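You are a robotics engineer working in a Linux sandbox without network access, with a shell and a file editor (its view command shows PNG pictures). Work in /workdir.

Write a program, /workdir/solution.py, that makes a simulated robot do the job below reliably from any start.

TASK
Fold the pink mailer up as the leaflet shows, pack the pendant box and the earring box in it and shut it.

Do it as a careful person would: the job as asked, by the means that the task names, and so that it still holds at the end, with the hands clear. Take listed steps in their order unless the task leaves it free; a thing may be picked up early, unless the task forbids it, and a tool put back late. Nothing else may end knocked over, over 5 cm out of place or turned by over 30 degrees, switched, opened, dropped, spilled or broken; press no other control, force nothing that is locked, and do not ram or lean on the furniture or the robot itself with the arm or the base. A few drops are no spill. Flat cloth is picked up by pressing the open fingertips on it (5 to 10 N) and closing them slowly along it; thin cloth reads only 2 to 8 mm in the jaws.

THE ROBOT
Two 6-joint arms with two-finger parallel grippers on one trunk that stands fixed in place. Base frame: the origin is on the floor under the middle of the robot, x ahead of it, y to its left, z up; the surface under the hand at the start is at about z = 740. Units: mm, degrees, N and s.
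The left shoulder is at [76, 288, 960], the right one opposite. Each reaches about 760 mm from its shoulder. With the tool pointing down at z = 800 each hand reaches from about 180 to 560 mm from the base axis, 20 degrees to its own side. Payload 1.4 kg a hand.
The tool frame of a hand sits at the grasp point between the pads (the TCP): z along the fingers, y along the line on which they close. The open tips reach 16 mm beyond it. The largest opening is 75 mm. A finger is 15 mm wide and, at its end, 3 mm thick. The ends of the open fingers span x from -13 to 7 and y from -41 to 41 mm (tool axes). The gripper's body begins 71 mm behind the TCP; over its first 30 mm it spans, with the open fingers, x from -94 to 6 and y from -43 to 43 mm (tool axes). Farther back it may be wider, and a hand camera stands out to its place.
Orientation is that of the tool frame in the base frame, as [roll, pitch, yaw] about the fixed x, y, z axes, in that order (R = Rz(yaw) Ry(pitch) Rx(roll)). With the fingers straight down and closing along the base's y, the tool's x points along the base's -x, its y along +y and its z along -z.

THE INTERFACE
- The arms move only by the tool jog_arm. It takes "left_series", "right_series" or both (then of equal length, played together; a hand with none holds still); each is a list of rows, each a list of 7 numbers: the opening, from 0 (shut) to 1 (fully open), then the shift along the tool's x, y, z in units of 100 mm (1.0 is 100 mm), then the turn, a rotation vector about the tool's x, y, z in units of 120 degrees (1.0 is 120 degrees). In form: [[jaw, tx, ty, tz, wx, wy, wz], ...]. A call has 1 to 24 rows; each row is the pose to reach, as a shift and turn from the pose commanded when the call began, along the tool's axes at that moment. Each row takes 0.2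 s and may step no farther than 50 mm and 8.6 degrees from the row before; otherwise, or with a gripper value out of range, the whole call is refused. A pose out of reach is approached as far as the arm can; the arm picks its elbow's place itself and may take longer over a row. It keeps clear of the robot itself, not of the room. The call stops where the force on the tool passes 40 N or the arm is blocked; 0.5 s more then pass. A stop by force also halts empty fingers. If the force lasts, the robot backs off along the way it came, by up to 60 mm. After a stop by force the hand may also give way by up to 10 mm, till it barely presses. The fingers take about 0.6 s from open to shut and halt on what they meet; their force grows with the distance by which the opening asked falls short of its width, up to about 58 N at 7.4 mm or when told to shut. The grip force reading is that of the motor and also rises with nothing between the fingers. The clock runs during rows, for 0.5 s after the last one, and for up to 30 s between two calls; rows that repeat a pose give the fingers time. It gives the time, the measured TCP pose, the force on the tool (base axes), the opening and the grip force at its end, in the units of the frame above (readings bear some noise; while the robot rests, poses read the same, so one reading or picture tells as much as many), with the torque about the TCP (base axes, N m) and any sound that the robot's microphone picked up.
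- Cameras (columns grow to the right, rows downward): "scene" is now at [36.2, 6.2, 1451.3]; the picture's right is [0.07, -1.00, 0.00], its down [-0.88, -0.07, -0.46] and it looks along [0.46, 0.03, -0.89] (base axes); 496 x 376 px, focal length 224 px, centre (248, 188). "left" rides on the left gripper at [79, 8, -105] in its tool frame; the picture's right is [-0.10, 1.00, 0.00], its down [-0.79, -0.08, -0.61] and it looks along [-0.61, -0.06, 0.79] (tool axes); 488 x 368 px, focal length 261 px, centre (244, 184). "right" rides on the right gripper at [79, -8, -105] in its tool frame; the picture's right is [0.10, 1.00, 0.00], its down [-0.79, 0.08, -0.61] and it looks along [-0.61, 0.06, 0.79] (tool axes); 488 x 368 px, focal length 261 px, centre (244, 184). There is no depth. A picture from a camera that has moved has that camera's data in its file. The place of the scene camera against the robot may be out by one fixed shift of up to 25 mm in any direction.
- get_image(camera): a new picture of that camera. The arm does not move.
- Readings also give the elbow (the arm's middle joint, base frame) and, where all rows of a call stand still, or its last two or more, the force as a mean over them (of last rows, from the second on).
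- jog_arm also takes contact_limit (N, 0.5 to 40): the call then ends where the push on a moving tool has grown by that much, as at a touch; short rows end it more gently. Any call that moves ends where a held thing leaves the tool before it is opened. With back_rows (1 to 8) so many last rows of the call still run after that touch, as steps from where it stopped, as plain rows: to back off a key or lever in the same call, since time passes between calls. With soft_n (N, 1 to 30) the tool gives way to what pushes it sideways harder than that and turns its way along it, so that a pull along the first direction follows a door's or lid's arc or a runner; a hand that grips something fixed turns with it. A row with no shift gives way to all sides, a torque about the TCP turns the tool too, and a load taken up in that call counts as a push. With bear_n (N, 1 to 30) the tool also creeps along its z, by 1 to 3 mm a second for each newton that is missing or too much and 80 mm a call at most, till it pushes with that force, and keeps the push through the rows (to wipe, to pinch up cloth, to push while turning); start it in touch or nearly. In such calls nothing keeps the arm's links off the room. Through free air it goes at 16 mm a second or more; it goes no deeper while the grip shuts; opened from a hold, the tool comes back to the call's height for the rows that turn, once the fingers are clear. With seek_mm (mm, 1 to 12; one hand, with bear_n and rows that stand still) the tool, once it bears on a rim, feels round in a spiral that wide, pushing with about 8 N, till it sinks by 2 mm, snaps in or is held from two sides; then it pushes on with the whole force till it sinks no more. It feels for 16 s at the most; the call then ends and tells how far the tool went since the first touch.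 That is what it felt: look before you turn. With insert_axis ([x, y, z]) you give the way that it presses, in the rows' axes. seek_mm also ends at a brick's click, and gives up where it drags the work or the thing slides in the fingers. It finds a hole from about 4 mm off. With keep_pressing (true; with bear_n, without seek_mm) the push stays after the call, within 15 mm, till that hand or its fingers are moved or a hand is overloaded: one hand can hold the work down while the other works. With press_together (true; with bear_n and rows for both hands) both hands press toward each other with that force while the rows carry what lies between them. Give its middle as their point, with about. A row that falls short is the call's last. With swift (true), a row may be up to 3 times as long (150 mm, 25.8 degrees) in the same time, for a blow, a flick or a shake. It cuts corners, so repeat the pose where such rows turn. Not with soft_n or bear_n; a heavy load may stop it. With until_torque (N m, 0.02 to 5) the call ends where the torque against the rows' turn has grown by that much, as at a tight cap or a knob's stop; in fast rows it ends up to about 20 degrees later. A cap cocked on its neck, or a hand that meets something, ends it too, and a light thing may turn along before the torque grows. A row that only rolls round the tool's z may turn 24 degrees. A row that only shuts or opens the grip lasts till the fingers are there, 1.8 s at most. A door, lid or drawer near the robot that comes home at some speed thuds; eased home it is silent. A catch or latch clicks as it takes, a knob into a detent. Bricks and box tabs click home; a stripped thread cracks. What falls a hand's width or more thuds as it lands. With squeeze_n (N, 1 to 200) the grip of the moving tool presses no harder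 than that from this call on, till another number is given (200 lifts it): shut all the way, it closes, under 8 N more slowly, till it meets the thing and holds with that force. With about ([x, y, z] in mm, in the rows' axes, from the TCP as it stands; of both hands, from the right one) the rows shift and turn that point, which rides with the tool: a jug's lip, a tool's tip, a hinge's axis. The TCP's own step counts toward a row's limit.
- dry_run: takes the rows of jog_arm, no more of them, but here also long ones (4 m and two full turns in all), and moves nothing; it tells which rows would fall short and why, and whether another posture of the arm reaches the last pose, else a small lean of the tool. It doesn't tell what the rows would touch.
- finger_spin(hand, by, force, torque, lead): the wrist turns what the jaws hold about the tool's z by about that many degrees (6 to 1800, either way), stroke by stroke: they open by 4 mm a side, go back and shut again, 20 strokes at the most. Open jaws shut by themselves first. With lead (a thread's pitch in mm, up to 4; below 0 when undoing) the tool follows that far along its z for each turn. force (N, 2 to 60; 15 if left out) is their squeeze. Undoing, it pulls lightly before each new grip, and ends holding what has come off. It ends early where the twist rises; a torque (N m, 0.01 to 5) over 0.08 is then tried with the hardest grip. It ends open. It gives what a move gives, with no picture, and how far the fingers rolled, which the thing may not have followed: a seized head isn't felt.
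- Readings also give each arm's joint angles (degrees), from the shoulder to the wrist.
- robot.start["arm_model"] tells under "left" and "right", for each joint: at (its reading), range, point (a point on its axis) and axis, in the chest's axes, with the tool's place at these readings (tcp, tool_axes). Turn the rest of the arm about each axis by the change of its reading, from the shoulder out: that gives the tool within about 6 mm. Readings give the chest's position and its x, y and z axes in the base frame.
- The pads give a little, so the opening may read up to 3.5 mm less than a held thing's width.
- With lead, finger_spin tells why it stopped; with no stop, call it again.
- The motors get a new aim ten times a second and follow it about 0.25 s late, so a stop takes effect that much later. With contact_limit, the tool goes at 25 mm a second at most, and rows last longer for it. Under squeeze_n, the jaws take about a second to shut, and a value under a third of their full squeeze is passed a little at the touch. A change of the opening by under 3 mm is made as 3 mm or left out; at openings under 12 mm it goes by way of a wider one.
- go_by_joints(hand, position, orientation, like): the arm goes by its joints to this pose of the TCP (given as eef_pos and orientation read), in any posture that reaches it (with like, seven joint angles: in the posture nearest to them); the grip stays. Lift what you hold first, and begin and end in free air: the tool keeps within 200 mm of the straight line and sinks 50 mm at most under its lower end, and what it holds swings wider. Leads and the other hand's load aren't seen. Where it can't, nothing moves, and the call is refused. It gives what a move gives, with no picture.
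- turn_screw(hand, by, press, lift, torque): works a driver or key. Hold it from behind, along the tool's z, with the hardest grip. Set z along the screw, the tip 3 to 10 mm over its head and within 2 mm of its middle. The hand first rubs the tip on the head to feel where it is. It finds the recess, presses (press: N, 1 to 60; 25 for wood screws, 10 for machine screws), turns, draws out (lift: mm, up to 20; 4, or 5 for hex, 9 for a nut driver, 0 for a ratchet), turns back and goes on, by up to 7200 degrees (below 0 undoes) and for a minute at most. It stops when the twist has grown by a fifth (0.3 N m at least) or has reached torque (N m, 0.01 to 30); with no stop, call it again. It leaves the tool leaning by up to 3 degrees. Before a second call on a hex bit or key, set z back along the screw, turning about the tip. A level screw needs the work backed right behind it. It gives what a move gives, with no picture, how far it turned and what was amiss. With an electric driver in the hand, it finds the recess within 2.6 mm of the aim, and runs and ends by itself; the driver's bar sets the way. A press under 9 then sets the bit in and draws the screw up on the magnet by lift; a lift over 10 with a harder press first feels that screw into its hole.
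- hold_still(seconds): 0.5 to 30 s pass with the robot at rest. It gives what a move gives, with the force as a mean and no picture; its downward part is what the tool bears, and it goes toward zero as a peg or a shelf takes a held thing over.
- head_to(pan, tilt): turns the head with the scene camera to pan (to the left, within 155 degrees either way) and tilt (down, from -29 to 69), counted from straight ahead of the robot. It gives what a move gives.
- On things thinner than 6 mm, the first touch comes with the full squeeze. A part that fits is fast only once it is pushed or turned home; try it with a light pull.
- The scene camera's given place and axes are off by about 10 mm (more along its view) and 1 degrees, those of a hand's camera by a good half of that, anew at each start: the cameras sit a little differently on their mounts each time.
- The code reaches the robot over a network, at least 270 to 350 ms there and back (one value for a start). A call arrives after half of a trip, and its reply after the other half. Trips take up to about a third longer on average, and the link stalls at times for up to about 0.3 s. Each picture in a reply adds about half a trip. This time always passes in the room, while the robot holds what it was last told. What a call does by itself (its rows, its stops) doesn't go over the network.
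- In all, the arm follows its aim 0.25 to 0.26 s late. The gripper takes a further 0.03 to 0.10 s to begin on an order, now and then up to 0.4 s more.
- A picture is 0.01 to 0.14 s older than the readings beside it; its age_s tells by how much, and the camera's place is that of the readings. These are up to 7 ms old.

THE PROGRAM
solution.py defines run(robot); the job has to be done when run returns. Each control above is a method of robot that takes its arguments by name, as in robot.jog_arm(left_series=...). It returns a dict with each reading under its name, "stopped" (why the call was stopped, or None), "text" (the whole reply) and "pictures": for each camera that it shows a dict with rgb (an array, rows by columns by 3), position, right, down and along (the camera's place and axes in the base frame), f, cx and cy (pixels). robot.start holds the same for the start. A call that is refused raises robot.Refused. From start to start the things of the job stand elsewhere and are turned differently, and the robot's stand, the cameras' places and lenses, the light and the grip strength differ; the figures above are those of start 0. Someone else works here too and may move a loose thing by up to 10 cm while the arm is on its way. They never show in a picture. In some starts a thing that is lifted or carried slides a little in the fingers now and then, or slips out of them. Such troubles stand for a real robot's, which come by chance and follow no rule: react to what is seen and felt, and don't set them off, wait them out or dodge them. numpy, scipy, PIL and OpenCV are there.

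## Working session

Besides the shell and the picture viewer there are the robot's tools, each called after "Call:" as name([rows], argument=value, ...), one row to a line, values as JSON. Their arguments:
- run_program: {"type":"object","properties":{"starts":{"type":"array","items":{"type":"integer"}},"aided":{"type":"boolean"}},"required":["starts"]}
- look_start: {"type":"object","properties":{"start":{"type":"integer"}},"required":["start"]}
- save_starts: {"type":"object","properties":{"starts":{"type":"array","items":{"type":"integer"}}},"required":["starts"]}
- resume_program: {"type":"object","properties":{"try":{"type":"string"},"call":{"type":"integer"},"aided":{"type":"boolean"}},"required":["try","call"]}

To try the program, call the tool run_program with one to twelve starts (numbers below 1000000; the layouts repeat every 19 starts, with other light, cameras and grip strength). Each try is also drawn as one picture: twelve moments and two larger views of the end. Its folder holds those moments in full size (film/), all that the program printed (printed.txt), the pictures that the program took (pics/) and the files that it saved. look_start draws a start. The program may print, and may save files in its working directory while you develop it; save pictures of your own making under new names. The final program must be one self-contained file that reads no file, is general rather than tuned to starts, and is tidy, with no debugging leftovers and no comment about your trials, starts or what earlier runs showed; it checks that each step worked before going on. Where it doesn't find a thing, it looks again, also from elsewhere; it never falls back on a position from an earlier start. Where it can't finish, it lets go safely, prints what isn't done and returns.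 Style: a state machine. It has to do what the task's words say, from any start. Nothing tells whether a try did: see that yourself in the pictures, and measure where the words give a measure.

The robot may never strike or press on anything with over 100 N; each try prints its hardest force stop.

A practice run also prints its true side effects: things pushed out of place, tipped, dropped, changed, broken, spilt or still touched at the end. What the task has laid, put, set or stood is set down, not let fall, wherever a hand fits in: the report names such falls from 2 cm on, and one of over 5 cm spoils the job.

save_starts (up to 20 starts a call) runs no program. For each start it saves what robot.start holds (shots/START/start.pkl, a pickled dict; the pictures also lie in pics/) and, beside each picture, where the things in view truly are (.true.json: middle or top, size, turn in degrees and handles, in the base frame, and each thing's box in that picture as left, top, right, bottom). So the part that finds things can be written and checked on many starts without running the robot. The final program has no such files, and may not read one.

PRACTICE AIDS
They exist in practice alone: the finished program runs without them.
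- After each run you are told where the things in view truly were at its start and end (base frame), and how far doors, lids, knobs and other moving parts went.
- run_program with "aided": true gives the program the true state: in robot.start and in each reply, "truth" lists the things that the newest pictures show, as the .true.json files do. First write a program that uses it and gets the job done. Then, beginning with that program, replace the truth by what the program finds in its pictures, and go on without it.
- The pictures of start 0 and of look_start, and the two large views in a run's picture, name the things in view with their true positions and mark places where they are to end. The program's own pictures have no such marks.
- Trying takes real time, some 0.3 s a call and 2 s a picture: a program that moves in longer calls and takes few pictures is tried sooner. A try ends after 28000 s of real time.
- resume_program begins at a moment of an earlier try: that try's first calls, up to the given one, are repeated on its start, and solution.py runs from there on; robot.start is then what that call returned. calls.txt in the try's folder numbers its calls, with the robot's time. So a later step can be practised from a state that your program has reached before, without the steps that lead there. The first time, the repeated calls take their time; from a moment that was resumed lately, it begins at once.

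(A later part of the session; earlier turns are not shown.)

```bash
cd /workdir && ls && ls src dev old && wc -l src/*.py dev/xlib.py old/f_strokes.py && cat src/a_geom.py src/b_arm.py src/c_mailer.py
```

```text
__pycache__
dev
old
pics
runs
shots
solution.py
src
start0
v
dev:
bundle.py
c4.py
cal4.py
d1.py
dbg.py
design.py
e1.py
e2.py
e3.py
e4.py
e5.py
err.py
fake.py
fing.py
flatfit.py
harness.py
kin.py
last.sh
ld.py
lg.py
lib0.py
lib1.py
lib2.py
mk.py
mk.sh
mont.py
o.sh
rect.py
runs
shots
t1.py
t2.py
t3.py
t4.py
t5.py
t6.py
t7.py
tab.py
top.py
top2.py
top3.py
trk.py
v
vt.py
x1.py
x10.py
x2.py
x3.py
x4.py
x5.py
x6.py
x7.py
x8.py
x9.py
xlib.py
y1.py

old:
f_strokes.py
harness.py
src_v1
xlib.py

src:
a_geom.py
b_arm.py
c_mailer.py
d_sight.py
e_motion.py
f_watch.py
    97 src/a_geom.py
   201 src/b_arm.py
   122 src/c_mailer.py
   343 src/d_sight.py
   220 src/e_motion.py
   130 src/f_watch.py
   443 dev/xlib.py
   245 old/f_strokes.py
  1801 total
"""Folds the pink mailer, packs the pendant box and the earring box in it, and shuts it.

Units are mm, degrees and N. "World" is the robot's base frame. The mailer's own frame has its
origin on the table under the middle of the base, X toward the lid, Y to the left and Z up.
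"""
import itertools
import re
from dataclasses import dataclass, field, replace
from functools import cached_property

import cv2
import numpy as np
from scipy.ndimage import gaussian_filter1d
from scipy.optimize import least_squares
from scipy.spatial.transform import Rotation

TABLE = 740.0
EX, EY, EZ = np.eye(3)
SIDE = {"left": 1, "right": -1}
OTHER = {"left": "right", "right": "left"}


class Trouble(Exception):
    """A step did not go as planned; the state machine looks again and decides anew."""


# ---------------------------------------------------------------- geometry

def sin(deg):
    return np.sin(np.radians(deg))


def cos(deg):
    return np.cos(np.radians(deg))


def atan2(y, x):
    return np.degrees(np.arctan2(y, x))


def wrap(deg):
    return (deg + 180) % 360 - 180


def norm(v):
    return np.linalg.norm(v, axis=-1)


def dot(a, b):
    return np.sum(a * b, axis=-1)


def vec(x, y, z):
    return np.stack(np.broadcast_arrays(x, y, z), axis=-1).astype(float)


def turn(rotvec):
    return Rotation.from_rotvec(np.array(rotvec, float), degrees=True).as_matrix()


def rotvec(matrix):
    return Rotation.from_matrix(matrix).as_rotvec(degrees=True)


def heading(deg):
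    return vec(cos(deg), sin(deg), 0)


def tool(camera, lean=0, toward=0):
    """Orientation of a hand that points down with its camera on the side `camera` (an azimuth),
    after its wrist has leant over by `lean` toward the azimuth `toward`."""
    return turn(lean * heading(toward + 90)) @ turn((camera - 180) * EZ) @ np.diag([-1.0, 1, -1])


def line(a, b, step):
    a, b = np.asarray(a, float), np.asarray(b, float)
    return np.linspace(a, b, int(norm(b - a) / step) + 2)


def spread(centre, reach, step):
    return centre + np.linspace(-reach, reach, 2 * int(np.ceil(reach / step)) + 1)


def sheet(corner, along, across, step):
    """Points that cover a parallelogram."""
    return (line(corner, corner + along, step)[:, None] + line(0 * across, across, step)).reshape(-1, 3)


def balls(points, radius=0.0):
    return np.c_[points, np.full(len(points), radius)]


def given_pose(picture):
    axes = np.column_stack([picture[key] for key in ("right", "down", "along")])
    return np.array(picture["position"], float), Rotation.from_matrix(axes).as_matrix()


# ---------------------------------------------------------------- the arms

JOINT_LOW = np.array([-148.0, -88, 22, -88, 2, -118])
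JOINT_HIGH = np.array([173.0, 118, 175, 80, 178, 118])
UPPER_ARM, FOREARM, ELBOW_BEND, WRIST_LINK = 264.0, 252.24, 13.755, 73.95
WRIST = np.array([-44.0, 0, -166.3])             # wrist centre in the tool frame
TIP = np.array([-2.0, 0, 16])                    # midway between the fingertips, in the tool frame
OPEN = 75.0
STIFFNESS = np.radians([80, 80, 80, 10, 10, 10])  # N m per degree of lag
PLAY = np.array([.15, .42, .35, .28, .25, .28])  # lag that friction leaves in each joint
FLEX = np.array([.07, .07, .07, .8, .8, .8])     # degrees per N m that the motors do not read
LINK_MASS = np.array([1.3, .9, .45, .4, .55])
ROOM_SIDE = 660.0                                # the arms keep within this of the robot's middle
PIVOT = np.array([400.0, 0, TABLE])
ERROR_SIZES = np.repeat([2, 2, 6, .6, 12, 1.2, .5], [3, 3, 3, 3, 3, 3, 2])  # usual sizes of an arm's errors


class Chain:
    """Nominal forward kinematics of an arm, for one posture or an array of them."""

    def __init__(self, hand, q):
        s = SIDE[hand]
        q = np.moveaxis(np.asarray(q, float), -1, 0)
        out = heading(-s * q[0])
        across = np.cross(EZ, out)

        def link(angle):
            return out * sin(angle)[..., None] + EZ * cos(angle)[..., None]

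        self.root = np.array([60, 300.0 * s, 960]) + 0 * out
        self.shoulder = self.root + 20 * out
        self.elbow = self.shoulder + UPPER_ARM * link(q[1])
        self.knuckle = self.elbow + FOREARM * link(q[1] + q[2] - ELBOW_BEND)
        last = link(q[1] + q[2] + q[3])
        self.wrist = self.knuckle + WRIST_LINK * last
        self.swing = np.cross(last, across)
        swing, roll = (s * (q[4] - 90))[..., None], (-s * q[5])[..., None]
        y, z = across * cos(swing) - last * sin(swing), last * cos(swing) + across * sin(swing)
        self.axes = np.stack([y * sin(roll) - self.swing * cos(roll), y * cos(roll) + self.swing * sin(roll), z], -1)
        self.tcp = self.wrist - self.axes @ WRIST
        self.joint_axes = np.stack([-s * EZ + 0 * out, across, across, across, s * self.swing, -s * z], -2)
        self.joint_places = np.stack([self.root, self.shoulder, self.elbow, self.knuckle, self.wrist, self.wrist], -2)

    def torques(self, point, force):
        """Joint torques with which `point` pushes with `force`."""
        lever = (point[..., None, :] - self.joint_places) / 1000
        return dot(np.cross(self.joint_axes, lever), np.asarray(force, float)[..., None, :])

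    def weight(self):
        """Joint torques that the arm's own weight exerts."""
        z = self.axes[..., 2]
        centres = [(self.shoulder + self.elbow) / 2, (self.elbow + self.knuckle) / 2, (self.knuckle + self.wrist) / 2,
                   self.wrist + 30 * z, self.wrist + 90 * z + 10 * self.axes[..., 0]]
        return sum(self.torques(c, -9.81 * m * EZ) * (np.arange(6) <= k + 1)
                   for k, (c, m) in enumerate(zip(centres, LINK_MASS)))


def inverse(hand, tcp, axes):
    """Nominal joint angles for TCP poses. Out of reach, the elbow comes out below its range."""
    s = SIDE[hand]
    wrist = tcp + axes @ WRIST - [60, 300.0 * s, 960]
    azimuth = atan2(wrist[..., 1], wrist[..., 0])
    out = heading(azimuth)
    across, z = np.cross(EZ, out), axes[..., 2]
    last = z - across * dot(z, across)[..., None]
    last = last / norm(last)[..., None]
    swing = atan2(dot(z, across), dot(z, last))
    y = across * cos(swing)[..., None] - last * sin(swing)[..., None]
    roll = atan2(dot(axes[..., 0], y), dot(axes[..., 1], y))
    knuckle = wrist - WRIST_LINK * last - 20 * out
    a, b = dot(knuckle, out), knuckle[..., 2]
    c = (a * a + b * b - UPPER_ARM ** 2 - FOREARM ** 2) / (2 * UPPER_ARM * FOREARM)
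    bend = np.degrees(np.arccos(np.clip(c, -1, 1))) - 100 * np.maximum(c - 1, 0)
    shoulder = atan2(a, b) - atan2(FOREARM * sin(bend), UPPER_ARM + FOREARM * cos(bend))
    elbow = bend + ELBOW_BEND
    pitch = wrap(atan2(dot(last, out), last[..., 2]) - shoulder - elbow)
    return np.stack([-s * azimuth, shoulder, elbow, pitch, 90 + s * swing, -s * roll], -1)


def joint_margin(q):
    return np.minimum(q - JOINT_LOW, JOINT_HIGH - q).min(-1)


def hand_distance(points, opening):
    """Distances of points, given in the tool frame, from the fingers and from the rest of the hand."""
    x, y, z = points[..., 0], np.abs(points[..., 1]), points[..., 2]
    depth, gap = 16 - z, y - opening / 2
    fingers = np.maximum.reduce([-depth, depth - 90, x - 6, (-6.5 - depth - x) * .707, -gap,
                                 (gap - 1.5 - .29 * depth) * .96])
    body = np.maximum.reduce([z + 71, -101 - z, x - 6, -94 - x, y - np.maximum(45, opening / 2 + 27)])
    neck = np.maximum.reduce([z + 101, -190 - z, np.hypot(x + 44, y) - 32])
    camera = np.sqrt((x - np.clip(x, -14, 81)) ** 2 + y ** 2 + (z + 108) ** 2) - 5 - 18 * (x > 55)
    return fingers, np.minimum.reduce([body, neck, camera])


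def hand_balls(opening):
    """Balls that outline a hand, in the tool frame."""
    points = [sheet(vec(-94, -max(45, opening / 2 + 27), z), 100 * EX, 2 * max(45, opening / 2 + 27) * EY, 25)
              for z in (-71, -101)]
    for s, depth in itertools.product((1, -1), (0, 20, 40, 60, 85)):
        y = s * (opening / 2 + 1.5 + .29 * depth)
        points.append(line([5.5, y, 16 - depth], [-6.5 - depth, y, 16 - depth], 25))
    return np.r_[balls(np.concatenate(points)), [[81, 0, -108, 23], [30, 0, -108, 6], [-44, 0, -130, 32]]]


def link_balls(chain):
    """Balls that outline an arm from its shoulder to its wrist."""
    places = [chain.wrist, chain.wrist - 55 * chain.swing, chain.knuckle]
    places += [chain.knuckle + (chain.elbow - chain.knuckle) * t for t in (.2, .4, .6, .8, 1)]
    places += [chain.elbow + (chain.shoulder - chain.elbow) * t for t in (.25, .5)]
    places = np.stack(places, -2)
    return np.concatenate([places, np.full(places.shape[:-1] + (1,), 38.0)], -1)


class Arm:
    """One arm: what its motors read, what it was last told, and how its true pose differs.

    `errors` holds the joints' offsets (0:6), the shift and turn of the camera on its mount (6:12),
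    those of the whole arm (12:18), and how much more than FLEX the big and small joints sag (18:20).
    """

    def __init__(self, hand, start):
        self.hand, self.errors = hand, np.zeros(20)
        self.read(start)
        chain, (place, axes) = Chain(hand, self.q), given_pose(start["pictures"][hand])
        self.mount = chain.axes.T @ (place - chain.tcp), chain.axes.T @ axes
        self.jaw, self.drift = min(self.opening, OPEN), np.zeros(6)
        self.load = 0.0  # radius of what the fingers carry
        self.halt()

    def read(self, reply):
        axes = Rotation.from_euler("xyz", reply[self.hand + "_orientation"], degrees=True).as_matrix()
        self.q = inverse(self.hand, np.array(reply[self.hand + "_eef_pos"], float), axes)
        self.opening = reply[self.hand + "_opening"]

    def halt(self):
        """After a stop, the robot's command is where the arm stands."""
        self.command, self.target = self.q.copy(), self.q.copy()
        self.trim, self.push = np.zeros(6), np.zeros(6)

    def sag(self, q, errors):
        return errors[:6] + FLEX * (1 + np.repeat(errors[18:], 3)) * Chain(self.hand, q).weight()

    def frame(self, q, errors=None):
        """True place and axes of the tool at the readings q."""
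        errors = self.errors if errors is None else errors
        chain, tilt = Chain(self.hand, q + self.sag(q, errors)), turn(errors[15:18])
        return PIVOT + (chain.tcp - PIVOT) @ tilt.T + errors[12:15], tilt @ chain.axes

    def tip(self, q=None):
        tcp, axes = self.frame(self.q if q is None else q)
        return tcp + axes @ TIP, axes

    def camera(self, q, errors=None):
        errors = self.errors if errors is None else errors
        tcp, axes = self.frame(q, errors)
        return tcp + axes @ (self.mount[0] + errors[6:9]), axes @ turn(errors[9:12]) @ self.mount[1]

    def posture(self, tip, axes):
        """The readings at which the fingertips truly have this pose."""
        tilt = turn(self.errors[15:18])
        q = inverse(self.hand, PIVOT + (tip - axes @ TIP - PIVOT - self.errors[12:15]) @ tilt, tilt.T @ axes)
        return q - self.sag(q - self.errors[:6], self.errors)

    def outline(self, q, opening):
        """Balls that outline the hand and the arm in one posture."""
        (tcp, axes), hand = self.frame(q), hand_balls(opening)
        return np.r_[np.c_[tcp + hand[:, :3] @ axes.T, hand[:, 3]], link_balls(Chain(self.hand, q))]

    def blockers(self, q, opening):
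        """Sets of balls whose hulls cover the arm in a picture: the fingers, the hand's body, its camera, the links."""
        (tcp, axes), chain, parts = self.frame(q), Chain(self.hand, q), []
        for s in (1, -1):
            parts.append([(x, s * (opening / 2 + y), 16 - depth, 2) for depth in (0, 87) for x in (7, -7 - depth)
                          for y in (0, 2 + .3 * depth)])
        parts += [[(x, y, z, 3) for x in (6, -94) for y in (-62, 62) for z in (-71, -101)],
                  [(-14, 0, -108, 8), (60, 0, -108, 8)], [(70, 0, -108, 27), (85, 0, -108, 27)]]
        parts = [np.c_[tcp + np.array(part)[:, :3] @ axes.T, np.array(part)[:, 3]] for part in parts]
        joints = [tcp + axes @ [-44, 0, -115], chain.wrist, chain.knuckle, chain.elbow, chain.shoulder]
        return parts + [balls(line(a, b, 50), r) for a, b, r in zip(joints, joints[1:], (38, 45, 50, 60))]

    def clearance(self, postures, opening, obstacles):
        """For each posture, how far the fingers and the rest of the arm keep from the obstacle balls."""
        tcp, axes = self.frame(postures)
        fingers, rest = hand_distance((obstacles[:, :3] - tcp[:, None]) @ axes, np.reshape(opening, (-1, 1)))
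        links = link_balls(Chain(self.hand, postures))
        centres = links[..., :3]
        squares = dot(centres, centres)[..., None] - 2 * centres @ obstacles[:, :3].T
        arm = np.sqrt(np.abs(squares.min(1) + dot(obstacles[:, :3], obstacles[:, :3]))) - links[0, 0, 3]
        return (fingers - obstacles[:, 3]).min(1), (np.minimum(rest, arm) - obstacles[:, 3]).min(1)

    def headroom(self, postures, opening):
        """For each posture, how far the fingers and the rest of the arm keep from the table and the room's sides."""
        (tcp, axes), hand = self.frame(postures), hand_balls(opening)
        links = link_balls(Chain(self.hand, postures))
        centres = np.concatenate([tcp[:, None] + hand[:, :3] @ axes.transpose(0, 2, 1), links[..., :3]], 1)
        room = np.minimum(centres[..., 2] - TABLE, ROOM_SIDE - np.abs(centres[..., 1])) - np.r_[hand[:, 3], links[0, :, 3]]
        tips = np.r_[hand[:, 2] > -40, np.zeros(links.shape[1], bool)]
        return room[:, tips].min(1), room[:, ~tips].min(1)


# ---------------------------------------------------------------- the mailer

CARD = 3.0
HALF_LENGTH, HALF_WIDTH, WALL = 54.0, 88.0, 63.2
EAR_HINGE, WING_HINGE, TOP_HINGE, INNER_HINGE, WALL_END = 84.7, 77.2, 151.0, 158.0, 219.2
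LID_HINGE, TUCK_HINGE, TUCK_END = 117.2, 222.3, 281.0


@dataclass
class Panel:
    parent: str          # the panel it hangs on
    hinge: np.ndarray    # a point of its crease on the flat blank
    outward: np.ndarray  # the way it lies from that crease on the flat blank
    outline: np.ndarray  # its corners on the flat blank, anticlockwise

    def __post_init__(self):
        self.hinge, self.outward = vec(*self.hinge, CARD / 2), vec(*self.outward, 0)
        self.axis, outline = np.cross(self.outward, EZ), np.array(self.outline, np.float32)
        self.outline = (outline if cv2.contourArea(outline, True) > 0 else outline[::-1]).astype(float)
        corner, size = outline.min(0), np.ptp(outline, axis=0)
        grid = sheet(vec(*corner, 0), size[0] * EX, size[1] * EY, 14)[:, :2]
        inside = [p for p in grid if cv2.pointPolygonTest(outline, tuple(p), True) > 5]
        rim = np.concatenate([line(a, b, 8)[1:] for a, b in zip(outline, np.roll(outline, -1, 0))])
        self.rim = vec(*rim.T, CARD / 2)
        self.points = np.r_[self.rim, vec(*np.reshape(inside, (-1, 2)).T, CARD / 2)]


def blank():
    """The panels of the flat mailer; each comes after the one it hangs on."""
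    def both_halves(half):
        return half + [(x, -y) for x, y in half[::-1]]

    notch = [(-LID_HINGE + 10.7 * sin(a), 10.7 * cos(a)) for a in (0, 30, 60, 85)]
    rounding = [(259 + 22 * sin(a), 50.8 + 22 * cos(a)) for a in (0, 22.5, 45, 67.5, 90)]
    ear = [(57.4, EAR_HINGE), (115.2, EAR_HINGE), (113.6, 110.3), (99.3, 135), (61, 135), (57.4, 131.3)]
    wing = [(216, WING_HINGE), (197.3, 131.3), (164.3, 131.3), (150, 121.5), (139, 112), (130.5, 102), (125, 93),
            (121.5, 85), (120.3, WING_HINGE)]
    tab = [(48.4, WALL_END), (38, WALL_END), (38, 222), (19, 222), (19, WALL_END)]
    inner = [(51.4, INNER_HINGE)] + tab + [(-x, y) for x, y in tab[::-1]] + [(-51.4, INNER_HINGE)]
    panels = {
        "base": Panel("", (0, 0), (1, 0), both_halves([(-HALF_LENGTH, HALF_WIDTH), (HALF_LENGTH, HALF_WIDTH)])),
        "front wall": Panel("base", (-HALF_LENGTH, 0), (-1, 0),
                            both_halves([(-HALF_LENGTH, EAR_HINGE), (-LID_HINGE, EAR_HINGE)] + notch)),
        "back wall": Panel("base", (HALF_LENGTH, 0), (1, 0),
                           both_halves([(HALF_LENGTH, EAR_HINGE), (LID_HINGE, EAR_HINGE)])),
        "lid": Panel("back wall", (LID_HINGE, 0), (1, 0),
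                     both_halves([(LID_HINGE, WING_HINGE), (TUCK_HINGE, WING_HINGE)])),
        "tuck flap": Panel("lid", (TUCK_HINGE, 0), (1, 0), both_halves([(TUCK_HINGE, 72.8)] + rounding)),
    }
    for side, s in SIDE.items():
        def add(name, parent, hinge, outline):
            panels[f"{side} {name}"] = Panel(parent, (0, s * hinge), (0, s), np.array(outline) * [1, s])

        add("front ear", "front wall", EAR_HINGE, np.array(ear) * [-1, 1])
        add("back ear", "back wall", EAR_HINGE, ear)
        add("lid wing", "lid", WING_HINGE, wing)
        add("outer wall", "base", HALF_WIDTH,
            [(55.6, HALF_WIDTH), (55.6, TOP_HINGE), (-55.6, TOP_HINGE), (-55.6, HALF_WIDTH)])
        add("wall top", f"{side} outer wall", TOP_HINGE,
            [(55.6, TOP_HINGE), (55.6, INNER_HINGE), (-55.6, INNER_HINGE), (-55.6, TOP_HINGE)])
        add("inner wall", f"{side} wall top", INNER_HINGE, inner)
    return panels


PANELS = blank()
CREASES = [name for name in PANELS if name != "base"]


@dataclass(frozen=True)
class Mailer:
    """Where the mailer stands, and how far each of its creases is folded."""
    x: float
    y: float
    yaw: float
    folds: dict = field(default_factory=lambda: dict.fromkeys(CREASES, 0.0))

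    @property
    def origin(self):
        return vec(self.x, self.y, TABLE)

    @cached_property
    def axes(self):
        return turn(self.yaw * EZ)

    def world(self, points):
        return self.origin + np.asarray(points, float) @ self.axes.T

    def local(self, points):
        return (points - self.origin) @ self.axes

    def folded(self, folds):
        return replace(self, folds={**self.folds, **folds})

    @cached_property
    def frames(self):
        """For each panel, the turn and shift that take it from the flat blank to the mailer's frame."""
        frames = {"base": (np.eye(3), np.zeros(3))}
        turns = turn([self.folds[name] * PANELS[name].axis for name in CREASES])
        for name, fold in zip(CREASES, turns):
            panel = PANELS[name]
            axes, shift = frames[panel.parent]
            frames[name] = axes @ fold, shift + axes @ (panel.hinge - fold @ panel.hinge)
        return frames

    def poses(self):
        """The turns and shifts that take all panels from the flat blank into the world."""
        axes, shifts = zip(*self.frames.values())
        return self.axes @ np.array(axes), self.world(shifts)

    def place(self, name, point):
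        """Where a point of the flat blank, riding on that panel, is in the mailer's frame."""
        axes, shift = self.frames[name]
        return shift + np.asarray(point, float) @ axes.T

    def hinge(self, name):
        """A point of a crease and its axis, in the world."""
        return self.world(self.place(name, PANELS[name].hinge)), self.axes @ self.frames[name][0] @ PANELS[name].axis

    def outline(self, names=PANELS):
        return balls(self.world(np.concatenate([self.place(name, PANELS[name].points) for name in names])), CARD / 2)
```

```bash
cd /workdir && cat src/d_sight.py
```

```text
# ---------------------------------------------------------------- pictures

WOOD = np.array([.19, 0, -.30])    # log of the table's red and blue against its green, in neutral light
NAMES = list(PANELS)
MAP_CORNER = np.array([-120, -225])


def panel_map():
    """A raster of the flat blank, a cell a millimetre, that holds each panel's number."""
    cells = np.full((450, 405), -1, np.int16)
    for k, panel in enumerate(PANELS.values()):
        cv2.fillPoly(cells, [np.round((panel.outline - MAP_CORNER) * 8).astype(np.int32)], k, shift=3)
    return cells


def rim_samples():
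    """Points along every panel's rim: panel number, place, outward normal, and whether the card is cut there."""
    samples = []
    for k, (name, panel) in enumerate(PANELS.items()):
        hinges = [p for n, p in PANELS.items() if p.parent == name or n == name != "base"]
        for a, b in zip(vec(*panel.outline.T, 0), np.roll(vec(*panel.outline.T, 0), -1, 0)):
            ends, normal = line(a, b, 4), np.cross(b - a, EZ) / norm(b - a)
            samples += [(k, p, normal, all(abs((p - h.hinge) @ h.outward) > .1 for h in hinges))
                        for p in (ends[1:] + ends[:-1]) / 2]
    return map(np.array, zip(*samples))


def riders(name):
    """The panels that move when a crease folds."""
    return [name] + [rider for child in PANELS if PANELS[child].parent == name for rider in riders(child)]


PANEL_MAP = panel_map()
RIM_PANEL, RIM_POINT, RIM_NORMAL, RIM_CUT = rim_samples()
RIDES = {name: np.isin(NAMES, riders(name)) for name in PANELS}


def hits(poses, eye, targets):
    """For each panel and target, the share of the way from the eye at which the line of sight meets it (or inf)."""
    axes, shifts = poses
    start, ways = np.einsum("pi,pij->pj", eye - shifts, axes)[:, None], (targets - eye) @ axes
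    share = (CARD / 2 - start[..., 2]) / np.where(ways[..., 2] == 0, 1e-9, ways[..., 2])
    cell = np.clip(start[..., :2] + share[..., None] * ways[..., :2] - MAP_CORNER + .5, 0, [404, 449]).astype(int)
    met = (PANEL_MAP[cell[..., 1], cell[..., 0]] == np.arange(len(axes))[:, None]) & (share > 0)
    return np.where(met, share, np.inf)


def disc(size):
    return cv2.getStructuringElement(cv2.MORPH_ELLIPSE, (size, size))


def colour_cast(picture):
    """A camera's colour cast, from the wood of the table."""
    soft = cv2.GaussianBlur(picture["rgb"].astype(np.float32), (0, 0), 1.5) + 2
    tint, cast = np.log(soft / soft[..., 1:2]) - WOOD, np.zeros(3)
    for within in (.2, .12):
        wood = (np.abs(tint - cast).max(2) < within) & (soft[..., 0] > 70)
        cast = np.median(tint[wood], axis=0) if wood.mean() > .03 else cast
    return cast


class Camera:
    """A pinhole camera, and the parts of the robot that block its sight."""

    def __init__(self, picture, place, axes, blockers=()):
        self.size, self.focal = np.array(picture["rgb"].shape[1::-1]), picture["f"]
        self.centre = np.array([picture["cx"], picture["cy"]]) - .5
        self.place, self.axes = place, axes
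        self.robot = self.blocked = np.zeros(self.size[::-1], np.uint8)
        for part in blockers:
            pixels, depth = self.project(part[:, :3])
            radius = self.focal * part[:, 3] / np.maximum(depth, 1) + 2
            ring = pixels[:, None] + radius[:, None, None] * heading(np.arange(0, 360, 45))[:, :2]
            if (depth > 25).sum() > 1:
                cv2.fillConvexPoly(self.robot, cv2.convexHull(ring[depth > 25].reshape(-1, 2).astype(np.int32)), 1)

    def project(self, points):
        local = (points - self.place) @ self.axes
        return self.centre + self.focal * local[..., :2] / np.maximum(local[..., 2:], 1), local[..., 2]

    def sample(self, image, pixels, outside=0):
        pixels = np.float32(pixels)
        flat = pixels.reshape(-1, 1, 2) if pixels.ndim < 3 else pixels
        if not pixels.size:
            return np.zeros(pixels.shape[:-1])
        return cv2.remap(image, flat, None, cv2.INTER_LINEAR, borderValue=outside).reshape(pixels.shape[:-1])

    def edges(self, mailer, panels=RIDES["base"]):
        """The rim points that the camera should see, on the face of each panel that is turned to it."""
        poses, chosen = mailer.poses(), np.flatnonzero(panels[RIM_PANEL])
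        axes, shifts = (values[RIM_PANEL[chosen]] for values in poses)
        points = shifts + np.einsum("nij,nj->ni", axes, RIM_POINT[chosen])
        facing = dot(self.place - points, axes[..., 2]) > CARD / 2
        points = points + CARD * facing[:, None] * axes[..., 2]
        outward = np.einsum("nij,nj->ni", axes, RIM_NORMAL[chosen])
        pixels, depth = self.project(points)
        along = self.project(points + np.cross(outward, axes[..., 2]))[0] - pixels
        across = along[:, ::-1] * [1, -1] / (norm(along)[:, None] + 1e-9)
        breadth = dot(self.project(points + outward)[0] - pixels, across)
        e = Edges(RIM_PANEL[chosen], RIM_CUT[chosen], points, pixels, across * np.sign(breadth)[:, None],
                  depth / self.focal, 4 * norm(along) * depth / self.focal)
        e = e[(depth > 30) & (self.sample(self.blocked, pixels, 1) == 0) & (e.length > .8)]
        beyond = e.points + (e.normals @ self.axes[:, :2].T) * np.maximum(3.5, 1.5 * e.scale)[:, None]
        own, reach = np.arange(len(NAMES))[:, None] == e.panel, norm(e.points - self.place)
        cover, backing = (reach * (np.where(own, np.inf, hits(poses, self.place, p)).min(0) - 1) for p in (e.points, beyond))
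        e.free = np.isinf(backing)
        return e[(cover > -2.5) & (e.free | e.cut & (backing > 8))]

    def slopes(self, mailer, e):
        """How far (mm) each edge point moves across the picture with the mailer's pose and folds, and with the camera's."""
        points, axes = zip((mailer.origin, EZ), *(mailer.hinge(name) for name in CREASES))
        twists = np.r_[np.eye(6)[:2], np.radians(np.c_[np.cross(points, axes), axes])]
        moved = np.array([RIDES[name] for name in ["base"] * 3 + CREASES]).T[e.panel]
        pull = np.c_[e.normals, -dot(e.normals, e.pixels - self.centre) / self.focal] @ self.axes.T
        return (np.c_[pull, np.cross(e.points, pull)] @ twists.T * moved,
                -np.c_[pull, np.radians(np.cross(e.points - self.place, pull))])


@dataclass
class Edges:
    panel: np.ndarray
    cut: np.ndarray
    points: np.ndarray
    pixels: np.ndarray
    normals: np.ndarray      # in the picture, away from the panel
    scale: np.ndarray        # mm per pixel
    length: np.ndarray       # mm across the line of sight that a point stands for
    free: np.ndarray = None  # no other card lies behind it

    @property
    def noise(self):
        return np.hypot(.5 * self.scale, np.where(self.free, .5, 1.5))

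    def __getitem__(self, chosen):
        return Edges(*(None if values is None else values[chosen] for values in vars(self).values()))


class View(Camera):
    """A picture sorted by colour. `doubt` is how far its camera may be from its place, in mm and degrees."""

    def __init__(self, picture, place, axes, blockers, doubt, cast):
        super().__init__(picture, place, axes, blockers)
        self.doubt = np.repeat(doubt, 3)
        raw = picture["rgb"].astype(np.float32)
        soft = cv2.GaussianBlur(raw, (0, 0), .9)
        raw, soft = (np.float32(image * np.exp(-cast)) for image in (raw, soft))
        red, _, blue = np.log((soft + 6) / (soft[..., 1:2] + 6)).transpose(2, 0, 1)
        self.bright, self.yellow = soft.max(2), red - blue
        self.purple = (blue > red + .1) & (red > .2) & (self.bright > 30)
        self.card = (red + blue > .17) & (red > .17) & (blue > -.22) & ~self.purple & (self.bright > 22)
        self.wood = (self.yellow > .3) & (blue < -.15) & ~self.card & (self.bright > 30)
        self.pale = (self.bright > 65) & ~(self.card | self.wood | self.purple)
        black = cv2.morphologyEx(np.uint8(~(self.card | self.wood | self.pale)), cv2.MORPH_OPEN, disc(7))
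        self.blocked = self.robot | cv2.dilate(black, disc(5))
        self.evidence = np.float32(1.0 * self.card - (self.wood | self.pale)) * (1 - self.blocked)
        self.pink, self.shade = raw @ np.float32([1, -2, 1]), np.log(raw.mean(2) + 15)

    def responses(self, e, offsets):
        """How much the picture looks like the card's edge at these offsets (pixels) across each rim point."""
        strips = e.pixels[:, None] + e.normals[:, None] * offsets[:, None]
        sides = np.roll(e.normals, 1, 1)[:, None] * [1.2, -1.2]
        pink, shade = (sum(self.sample(image, strips + k * sides) for k in (-1, 0, 1)) / 3
                       for image in (self.pink, self.shade))
        fall, step = (-2 * gaussian_filter1d(values, 1.8, axis=1, order=1) for values in (pink, shade))
        inside = self.sample(self.evidence, strips - 2 * e.normals[:, None]) > 0
        outside = self.sample(self.evidence, strips + 2.5 * e.normals[:, None]) < .5
        clear = self.sample(self.blocked, strips + 1.5 * e.normals[:, None], 1) == 0
        fall = fall / (np.maximum(pink.max(1, keepdims=True), 0) + 25)
        return clear * np.where(e.free[:, None], 5 * fall * (inside & outside), np.hypot(4 * fall, 9 * step))

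    def offsets(self, e, reach):
        """For each rim point, how far off (pixels) the picture's edge lies, and whether one lies within `reach` mm."""
        within = np.clip(reach / e.scale, 1.6, 45)[:, None]
        steps = spread(0, np.ceil(within.max(initial=1)) + 2, .5)
        strength = self.responses(e, steps)
        before, peak, after = strength[:, :-2], strength[:, 1:-1], strength[:, 2:]
        merit = np.minimum(peak, .7 + .3 * peak) * (1 - .6 * np.abs(steps[1:-1]) / within)
        merit *= (peak > .35) & (peak >= before) & (peak > after) & (np.abs(steps[1:-1]) <= within)
        best = np.arange(len(merit)), merit.argmax(1)
        bend = np.minimum(before[best] - 2 * peak[best] + after[best], -1e-6)
        return steps[1:-1][best[1]] + .25 * np.clip((before[best] - after[best]) / bend, -1, 1), merit[best] > 0

    def silhouette(self, mailer):
        mask, (axes, shifts) = np.zeros(self.size[::-1], np.uint8), mailer.poses()
        for k, panel in enumerate(PANELS.values()):
            pixels, depth = self.project(shifts[k] + panel.rim @ axes[k].T)
            if (depth > 15).sum() > 2:
                cv2.fillPoly(mask, [np.int32(4 * pixels[depth > 15])], 1, shift=2)
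        return mask

    def scale_at(self, point):
        return norm(point - self.place) / self.focal

    def merit(self, mailer, name):
        """How well the picture bears out this state of a crease, in mm of matching edge."""
        e = self.edges(mailer, RIDES[name])
        found = np.minimum(self.responses(e, np.arange(-4, 4.1, .5))[:, 5:-5].max(1), 1)
        area = cv2.sumElems(self.evidence * self.silhouette(mailer))[0] * self.scale_at(mailer.origin) ** 2
        return np.sum((found - .45) * e.length) + area / 12

    def misfit(self, mailer):
        """The share of the mailer's picture that the model gets wrong, and that picture's area in mm²."""
        mask, scale = self.silhouette(mailer), self.scale_at(mailer.origin)
        rim = disc(int(3 / scale) * 2 + 3)
        wrong = (cv2.erode(mask, rim) > 0) & (self.evidence < 0) & self.wood
        _, blobs = cv2.connectedComponents(np.uint8(self.evidence > 0))
        missed = np.isin(blobs, np.unique(blobs[mask > 0])) & (blobs > 0) & (cv2.dilate(mask, rim) == 0)
        seen = np.sum((mask > 0) & (self.evidence != 0)) + missed.sum()
        return (wrong.sum() + missed.sum()) / (seen + 1), seen * scale ** 2

    def hunt(self, cues, pose, reach, swing, step=9.0):
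        """The best score and pose (x, y, yaw) of a thing, for cues of (points on it, image that scores them)."""
        size, scale = max(norm(points[:, :2]).max() for points, _ in cues), self.scale_at(vec(*pose[:2], TABLE))
        for step in (step, step / 3, step / 9):
            blurred = [(points, cv2.GaussianBlur(image, (0, 0), max(1, max(3, step / 2) / scale))) for points, image in cues]
            places = vec(*np.meshgrid(spread(pose[0], reach, step), spread(pose[1], reach, step)), TABLE).reshape(-1, 1, 3)
            twist, tried = np.degrees(1.5 * step / size), []
            for yaw in spread(pose[2], swing, twist):
                scores = sum(self.sample(image, self.project(places + points @ turn(yaw * EZ).T)[0]).mean(1)
                             for points, image in blurred)
                tried.append((scores.max(), *places[scores.argmax(), 0, :2], yaw))
            (score, *pose), reach, swing = max(tried), 1.3 * step, 1.3 * twist
        return score, *pose


# ---------------------------------------------------------------- fitting the mailer to pictures

def sweep(mailer, views, name, low, high):
    """The mailer with one crease at the angle that the views bear out best. A wall's top rolls with its inner wall."""
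    creases = [name] + [PANELS[name].parent] * name.endswith("inner wall")
    pace = np.clip(170 / norm(mailer.outline(riders(name))[:, :3] - mailer.hinge(name)[0]).max(), 1.5, 3) / len(creases)

    def merit(angle):
        trial = mailer.folded(dict.fromkeys(creases, angle))
        return sum(view.merit(trial, creases[-1]) for view in views) - .15 * abs(angle - mailer.folds[name])

    return mailer.folded(dict.fromkeys(creases, max(np.arange(low, high + pace, pace), key=merit)))


def doubts(doubt, views):
    return np.r_[[doubt.get(key, 1e-3) for key in ("place", "place", "yaw", *CREASES)], *(view.doubt for view in views)]


def refine(mailer, views, doubt, reaches=(6, 4, 2.5, 2)):
    """Fits the mailer's pose, its folds and the cameras' poses to the edges in the views.

    `doubt` tells how far "place", "yaw" and each crease may be off. Gives the mailer and the covariance of the fit.
    """
    sigma, count = doubts(doubt, views), 3 + len(CREASES)
    change = np.zeros(len(sigma))
    for reach in reaches:
        rows, misses, noise = [], [], []
        for k, view in enumerate(views):
            e = view.edges(mailer)
            offsets, found = view.offsets(e, reach)
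            e = e[found]
            by_mailer, by_camera = view.slopes(mailer, e)
            rows.append(np.c_[by_mailer, np.kron(np.eye(len(views))[k], by_camera)])
            misses.append(offsets[found] * e.scale)
            noise.append(e.noise)
        rows, misses, noise = map(np.concatenate, (rows, misses, noise))
        step, slack = np.zeros(len(sigma)), np.hypot(noise, reach / 5)
        for loose in (4, 2, 1, 1, 1):
            weights = 1 / (1 + ((misses - rows @ step) / (loose * slack)) ** 2) / (2.5 * slack) ** 2
            covariance = np.linalg.inv(rows.T * weights @ rows + np.diag(sigma ** -2.0))
            step = covariance @ (rows.T * weights @ misses - change / sigma ** 2)
        change += step
        mailer = Mailer(*(step[:3] + [mailer.x, mailer.y, mailer.yaw]),
                        {name: mailer.folds[name] + fold for name, fold in zip(CREASES, step[3:])})
        for view, twist in zip(views, step[count:].reshape(-1, 6)):
            view.place, view.axes = view.place + twist[:3], turn(twist[3:]) @ view.axes
    return mailer, covariance


def find_mailer(view, mailer, reach, swing):
    """The pose within `reach` mm and `swing` degrees in which the mailer covers the most pink, and that share."""
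    points = mailer.local(mailer.outline()[:, :3])
    score, *pose = view.hunt([(points[::len(points) // 300], view.evidence)], (mailer.x, mailer.y, mailer.yaw), reach, swing)
    return Mailer(*pose, mailer.folds), score


# ---------------------------------------------------------------- the other things on the table

LEAFLET_WIDTH, LEAFLET_HEIGHT, LEAFLET_LEAN = 425.0, 303.0, 30.0
SIZES = {"board": (110, 210, 8), "pendant box": (52, 76, 18), "earring box": (48, 48, 18)}


@dataclass
class Block:
    """The board or a box, lying `floor` mm above the table."""
    name: str
    x: float
    y: float
    yaw: float
    floor: float

    @property
    def centre(self):
        return vec(self.x, self.y, TABLE + self.floor + SIZES[self.name][2] / 2)

    def face(self, margin, step):
        """Points on its middle plane, in its own frame, out to `margin` beyond its sides."""
        width, length, height = np.add(SIZES[self.name], (2 * margin, 2 * margin, 0))
        return sheet(vec(-width / 2, -length / 2, self.floor + height / 2), width * EX, length * EY, step)

    def outline(self):
        radius = SIZES[self.name][2] / 2
        return balls(Mailer(self.x, self.y, self.yaw).world(self.face(-.7 * radius, 12)), radius)

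    def bears(self, point, margin=0):
        return (np.abs(Mailer(self.x, self.y, self.yaw).local(point)[:2]) < np.divide(SIZES[self.name][:2], 2) + margin).all()


def find_block(view, block, reach):
    """The block within `reach` mm of where it is thought to be, and how well it stands out (up to 2)."""
    brown = np.clip((view.yellow - .68) / .12, -1, 1) * view.wood + view.purple + .5 * view.pale - view.card
    colour = {"board": brown, "pendant box": 2 * view.purple - 1, "earring box": 2 * view.pale - 1}[block.name]
    colour, step = np.float32(colour * (view.robot == 0)), min(SIZES[block.name][:2]) / 6
    ring = block.face(8, step)
    ring = ring[(np.abs(ring[:, :2]) > np.divide(SIZES[block.name][:2], 2) + 7).any(1)]
    score, x, y, yaw = view.hunt([(block.face(-4, step), colour), (ring, -colour)], (block.x, block.y, block.yaw), reach, 90)
    return replace(block, x=x, y=y, yaw=yaw), score


def find_leaflet(view):
    """Balls that outline the leaning leaflet, and how well it stands out (up to about 2)."""
    paper = np.float32(1.0 * view.pale + 2.0 * view.card - view.wood)
    table = np.float32(1.0 * view.wood + .7 * view.card - view.pale)
    half, up = LEAFLET_WIDTH / 2, LEAFLET_HEIGHT * vec(sin(LEAFLET_LEAN), 0, cos(LEAFLET_LEAN))
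    face = sheet(vec(0, 10 - half, 0) + .03 * up, (2 * half - 20) * EY, .6 * up, 30)
    around = np.concatenate([line((-12, -half, 0), (-12, half, 0), 20)]
                            + [line((-12, s * (half + 15), 0), (50, s * (half + 30), 0), 8) for s in (1, -1)])
    score, *pose = view.hunt([(face, paper), (around, table)], (720, 150, 0), 400, 45, 16)
    return balls(Mailer(*pose).world(sheet(vec(10, -half, 0), 2 * half * EY, up, 25)), 12), score


def find_front_edge(view):
    """How far ahead of the robot the table begins."""
    ahead, across = np.arange(120.0, 460, 2), np.arange(-100.0, 400, 10)
    top = view.sample(np.float32(view.wood | view.card), view.project(vec(*np.meshgrid(ahead, across), TABLE))[0])
    return ahead[np.cumsum(top.mean(0) - .5).argmin()] + 6
```

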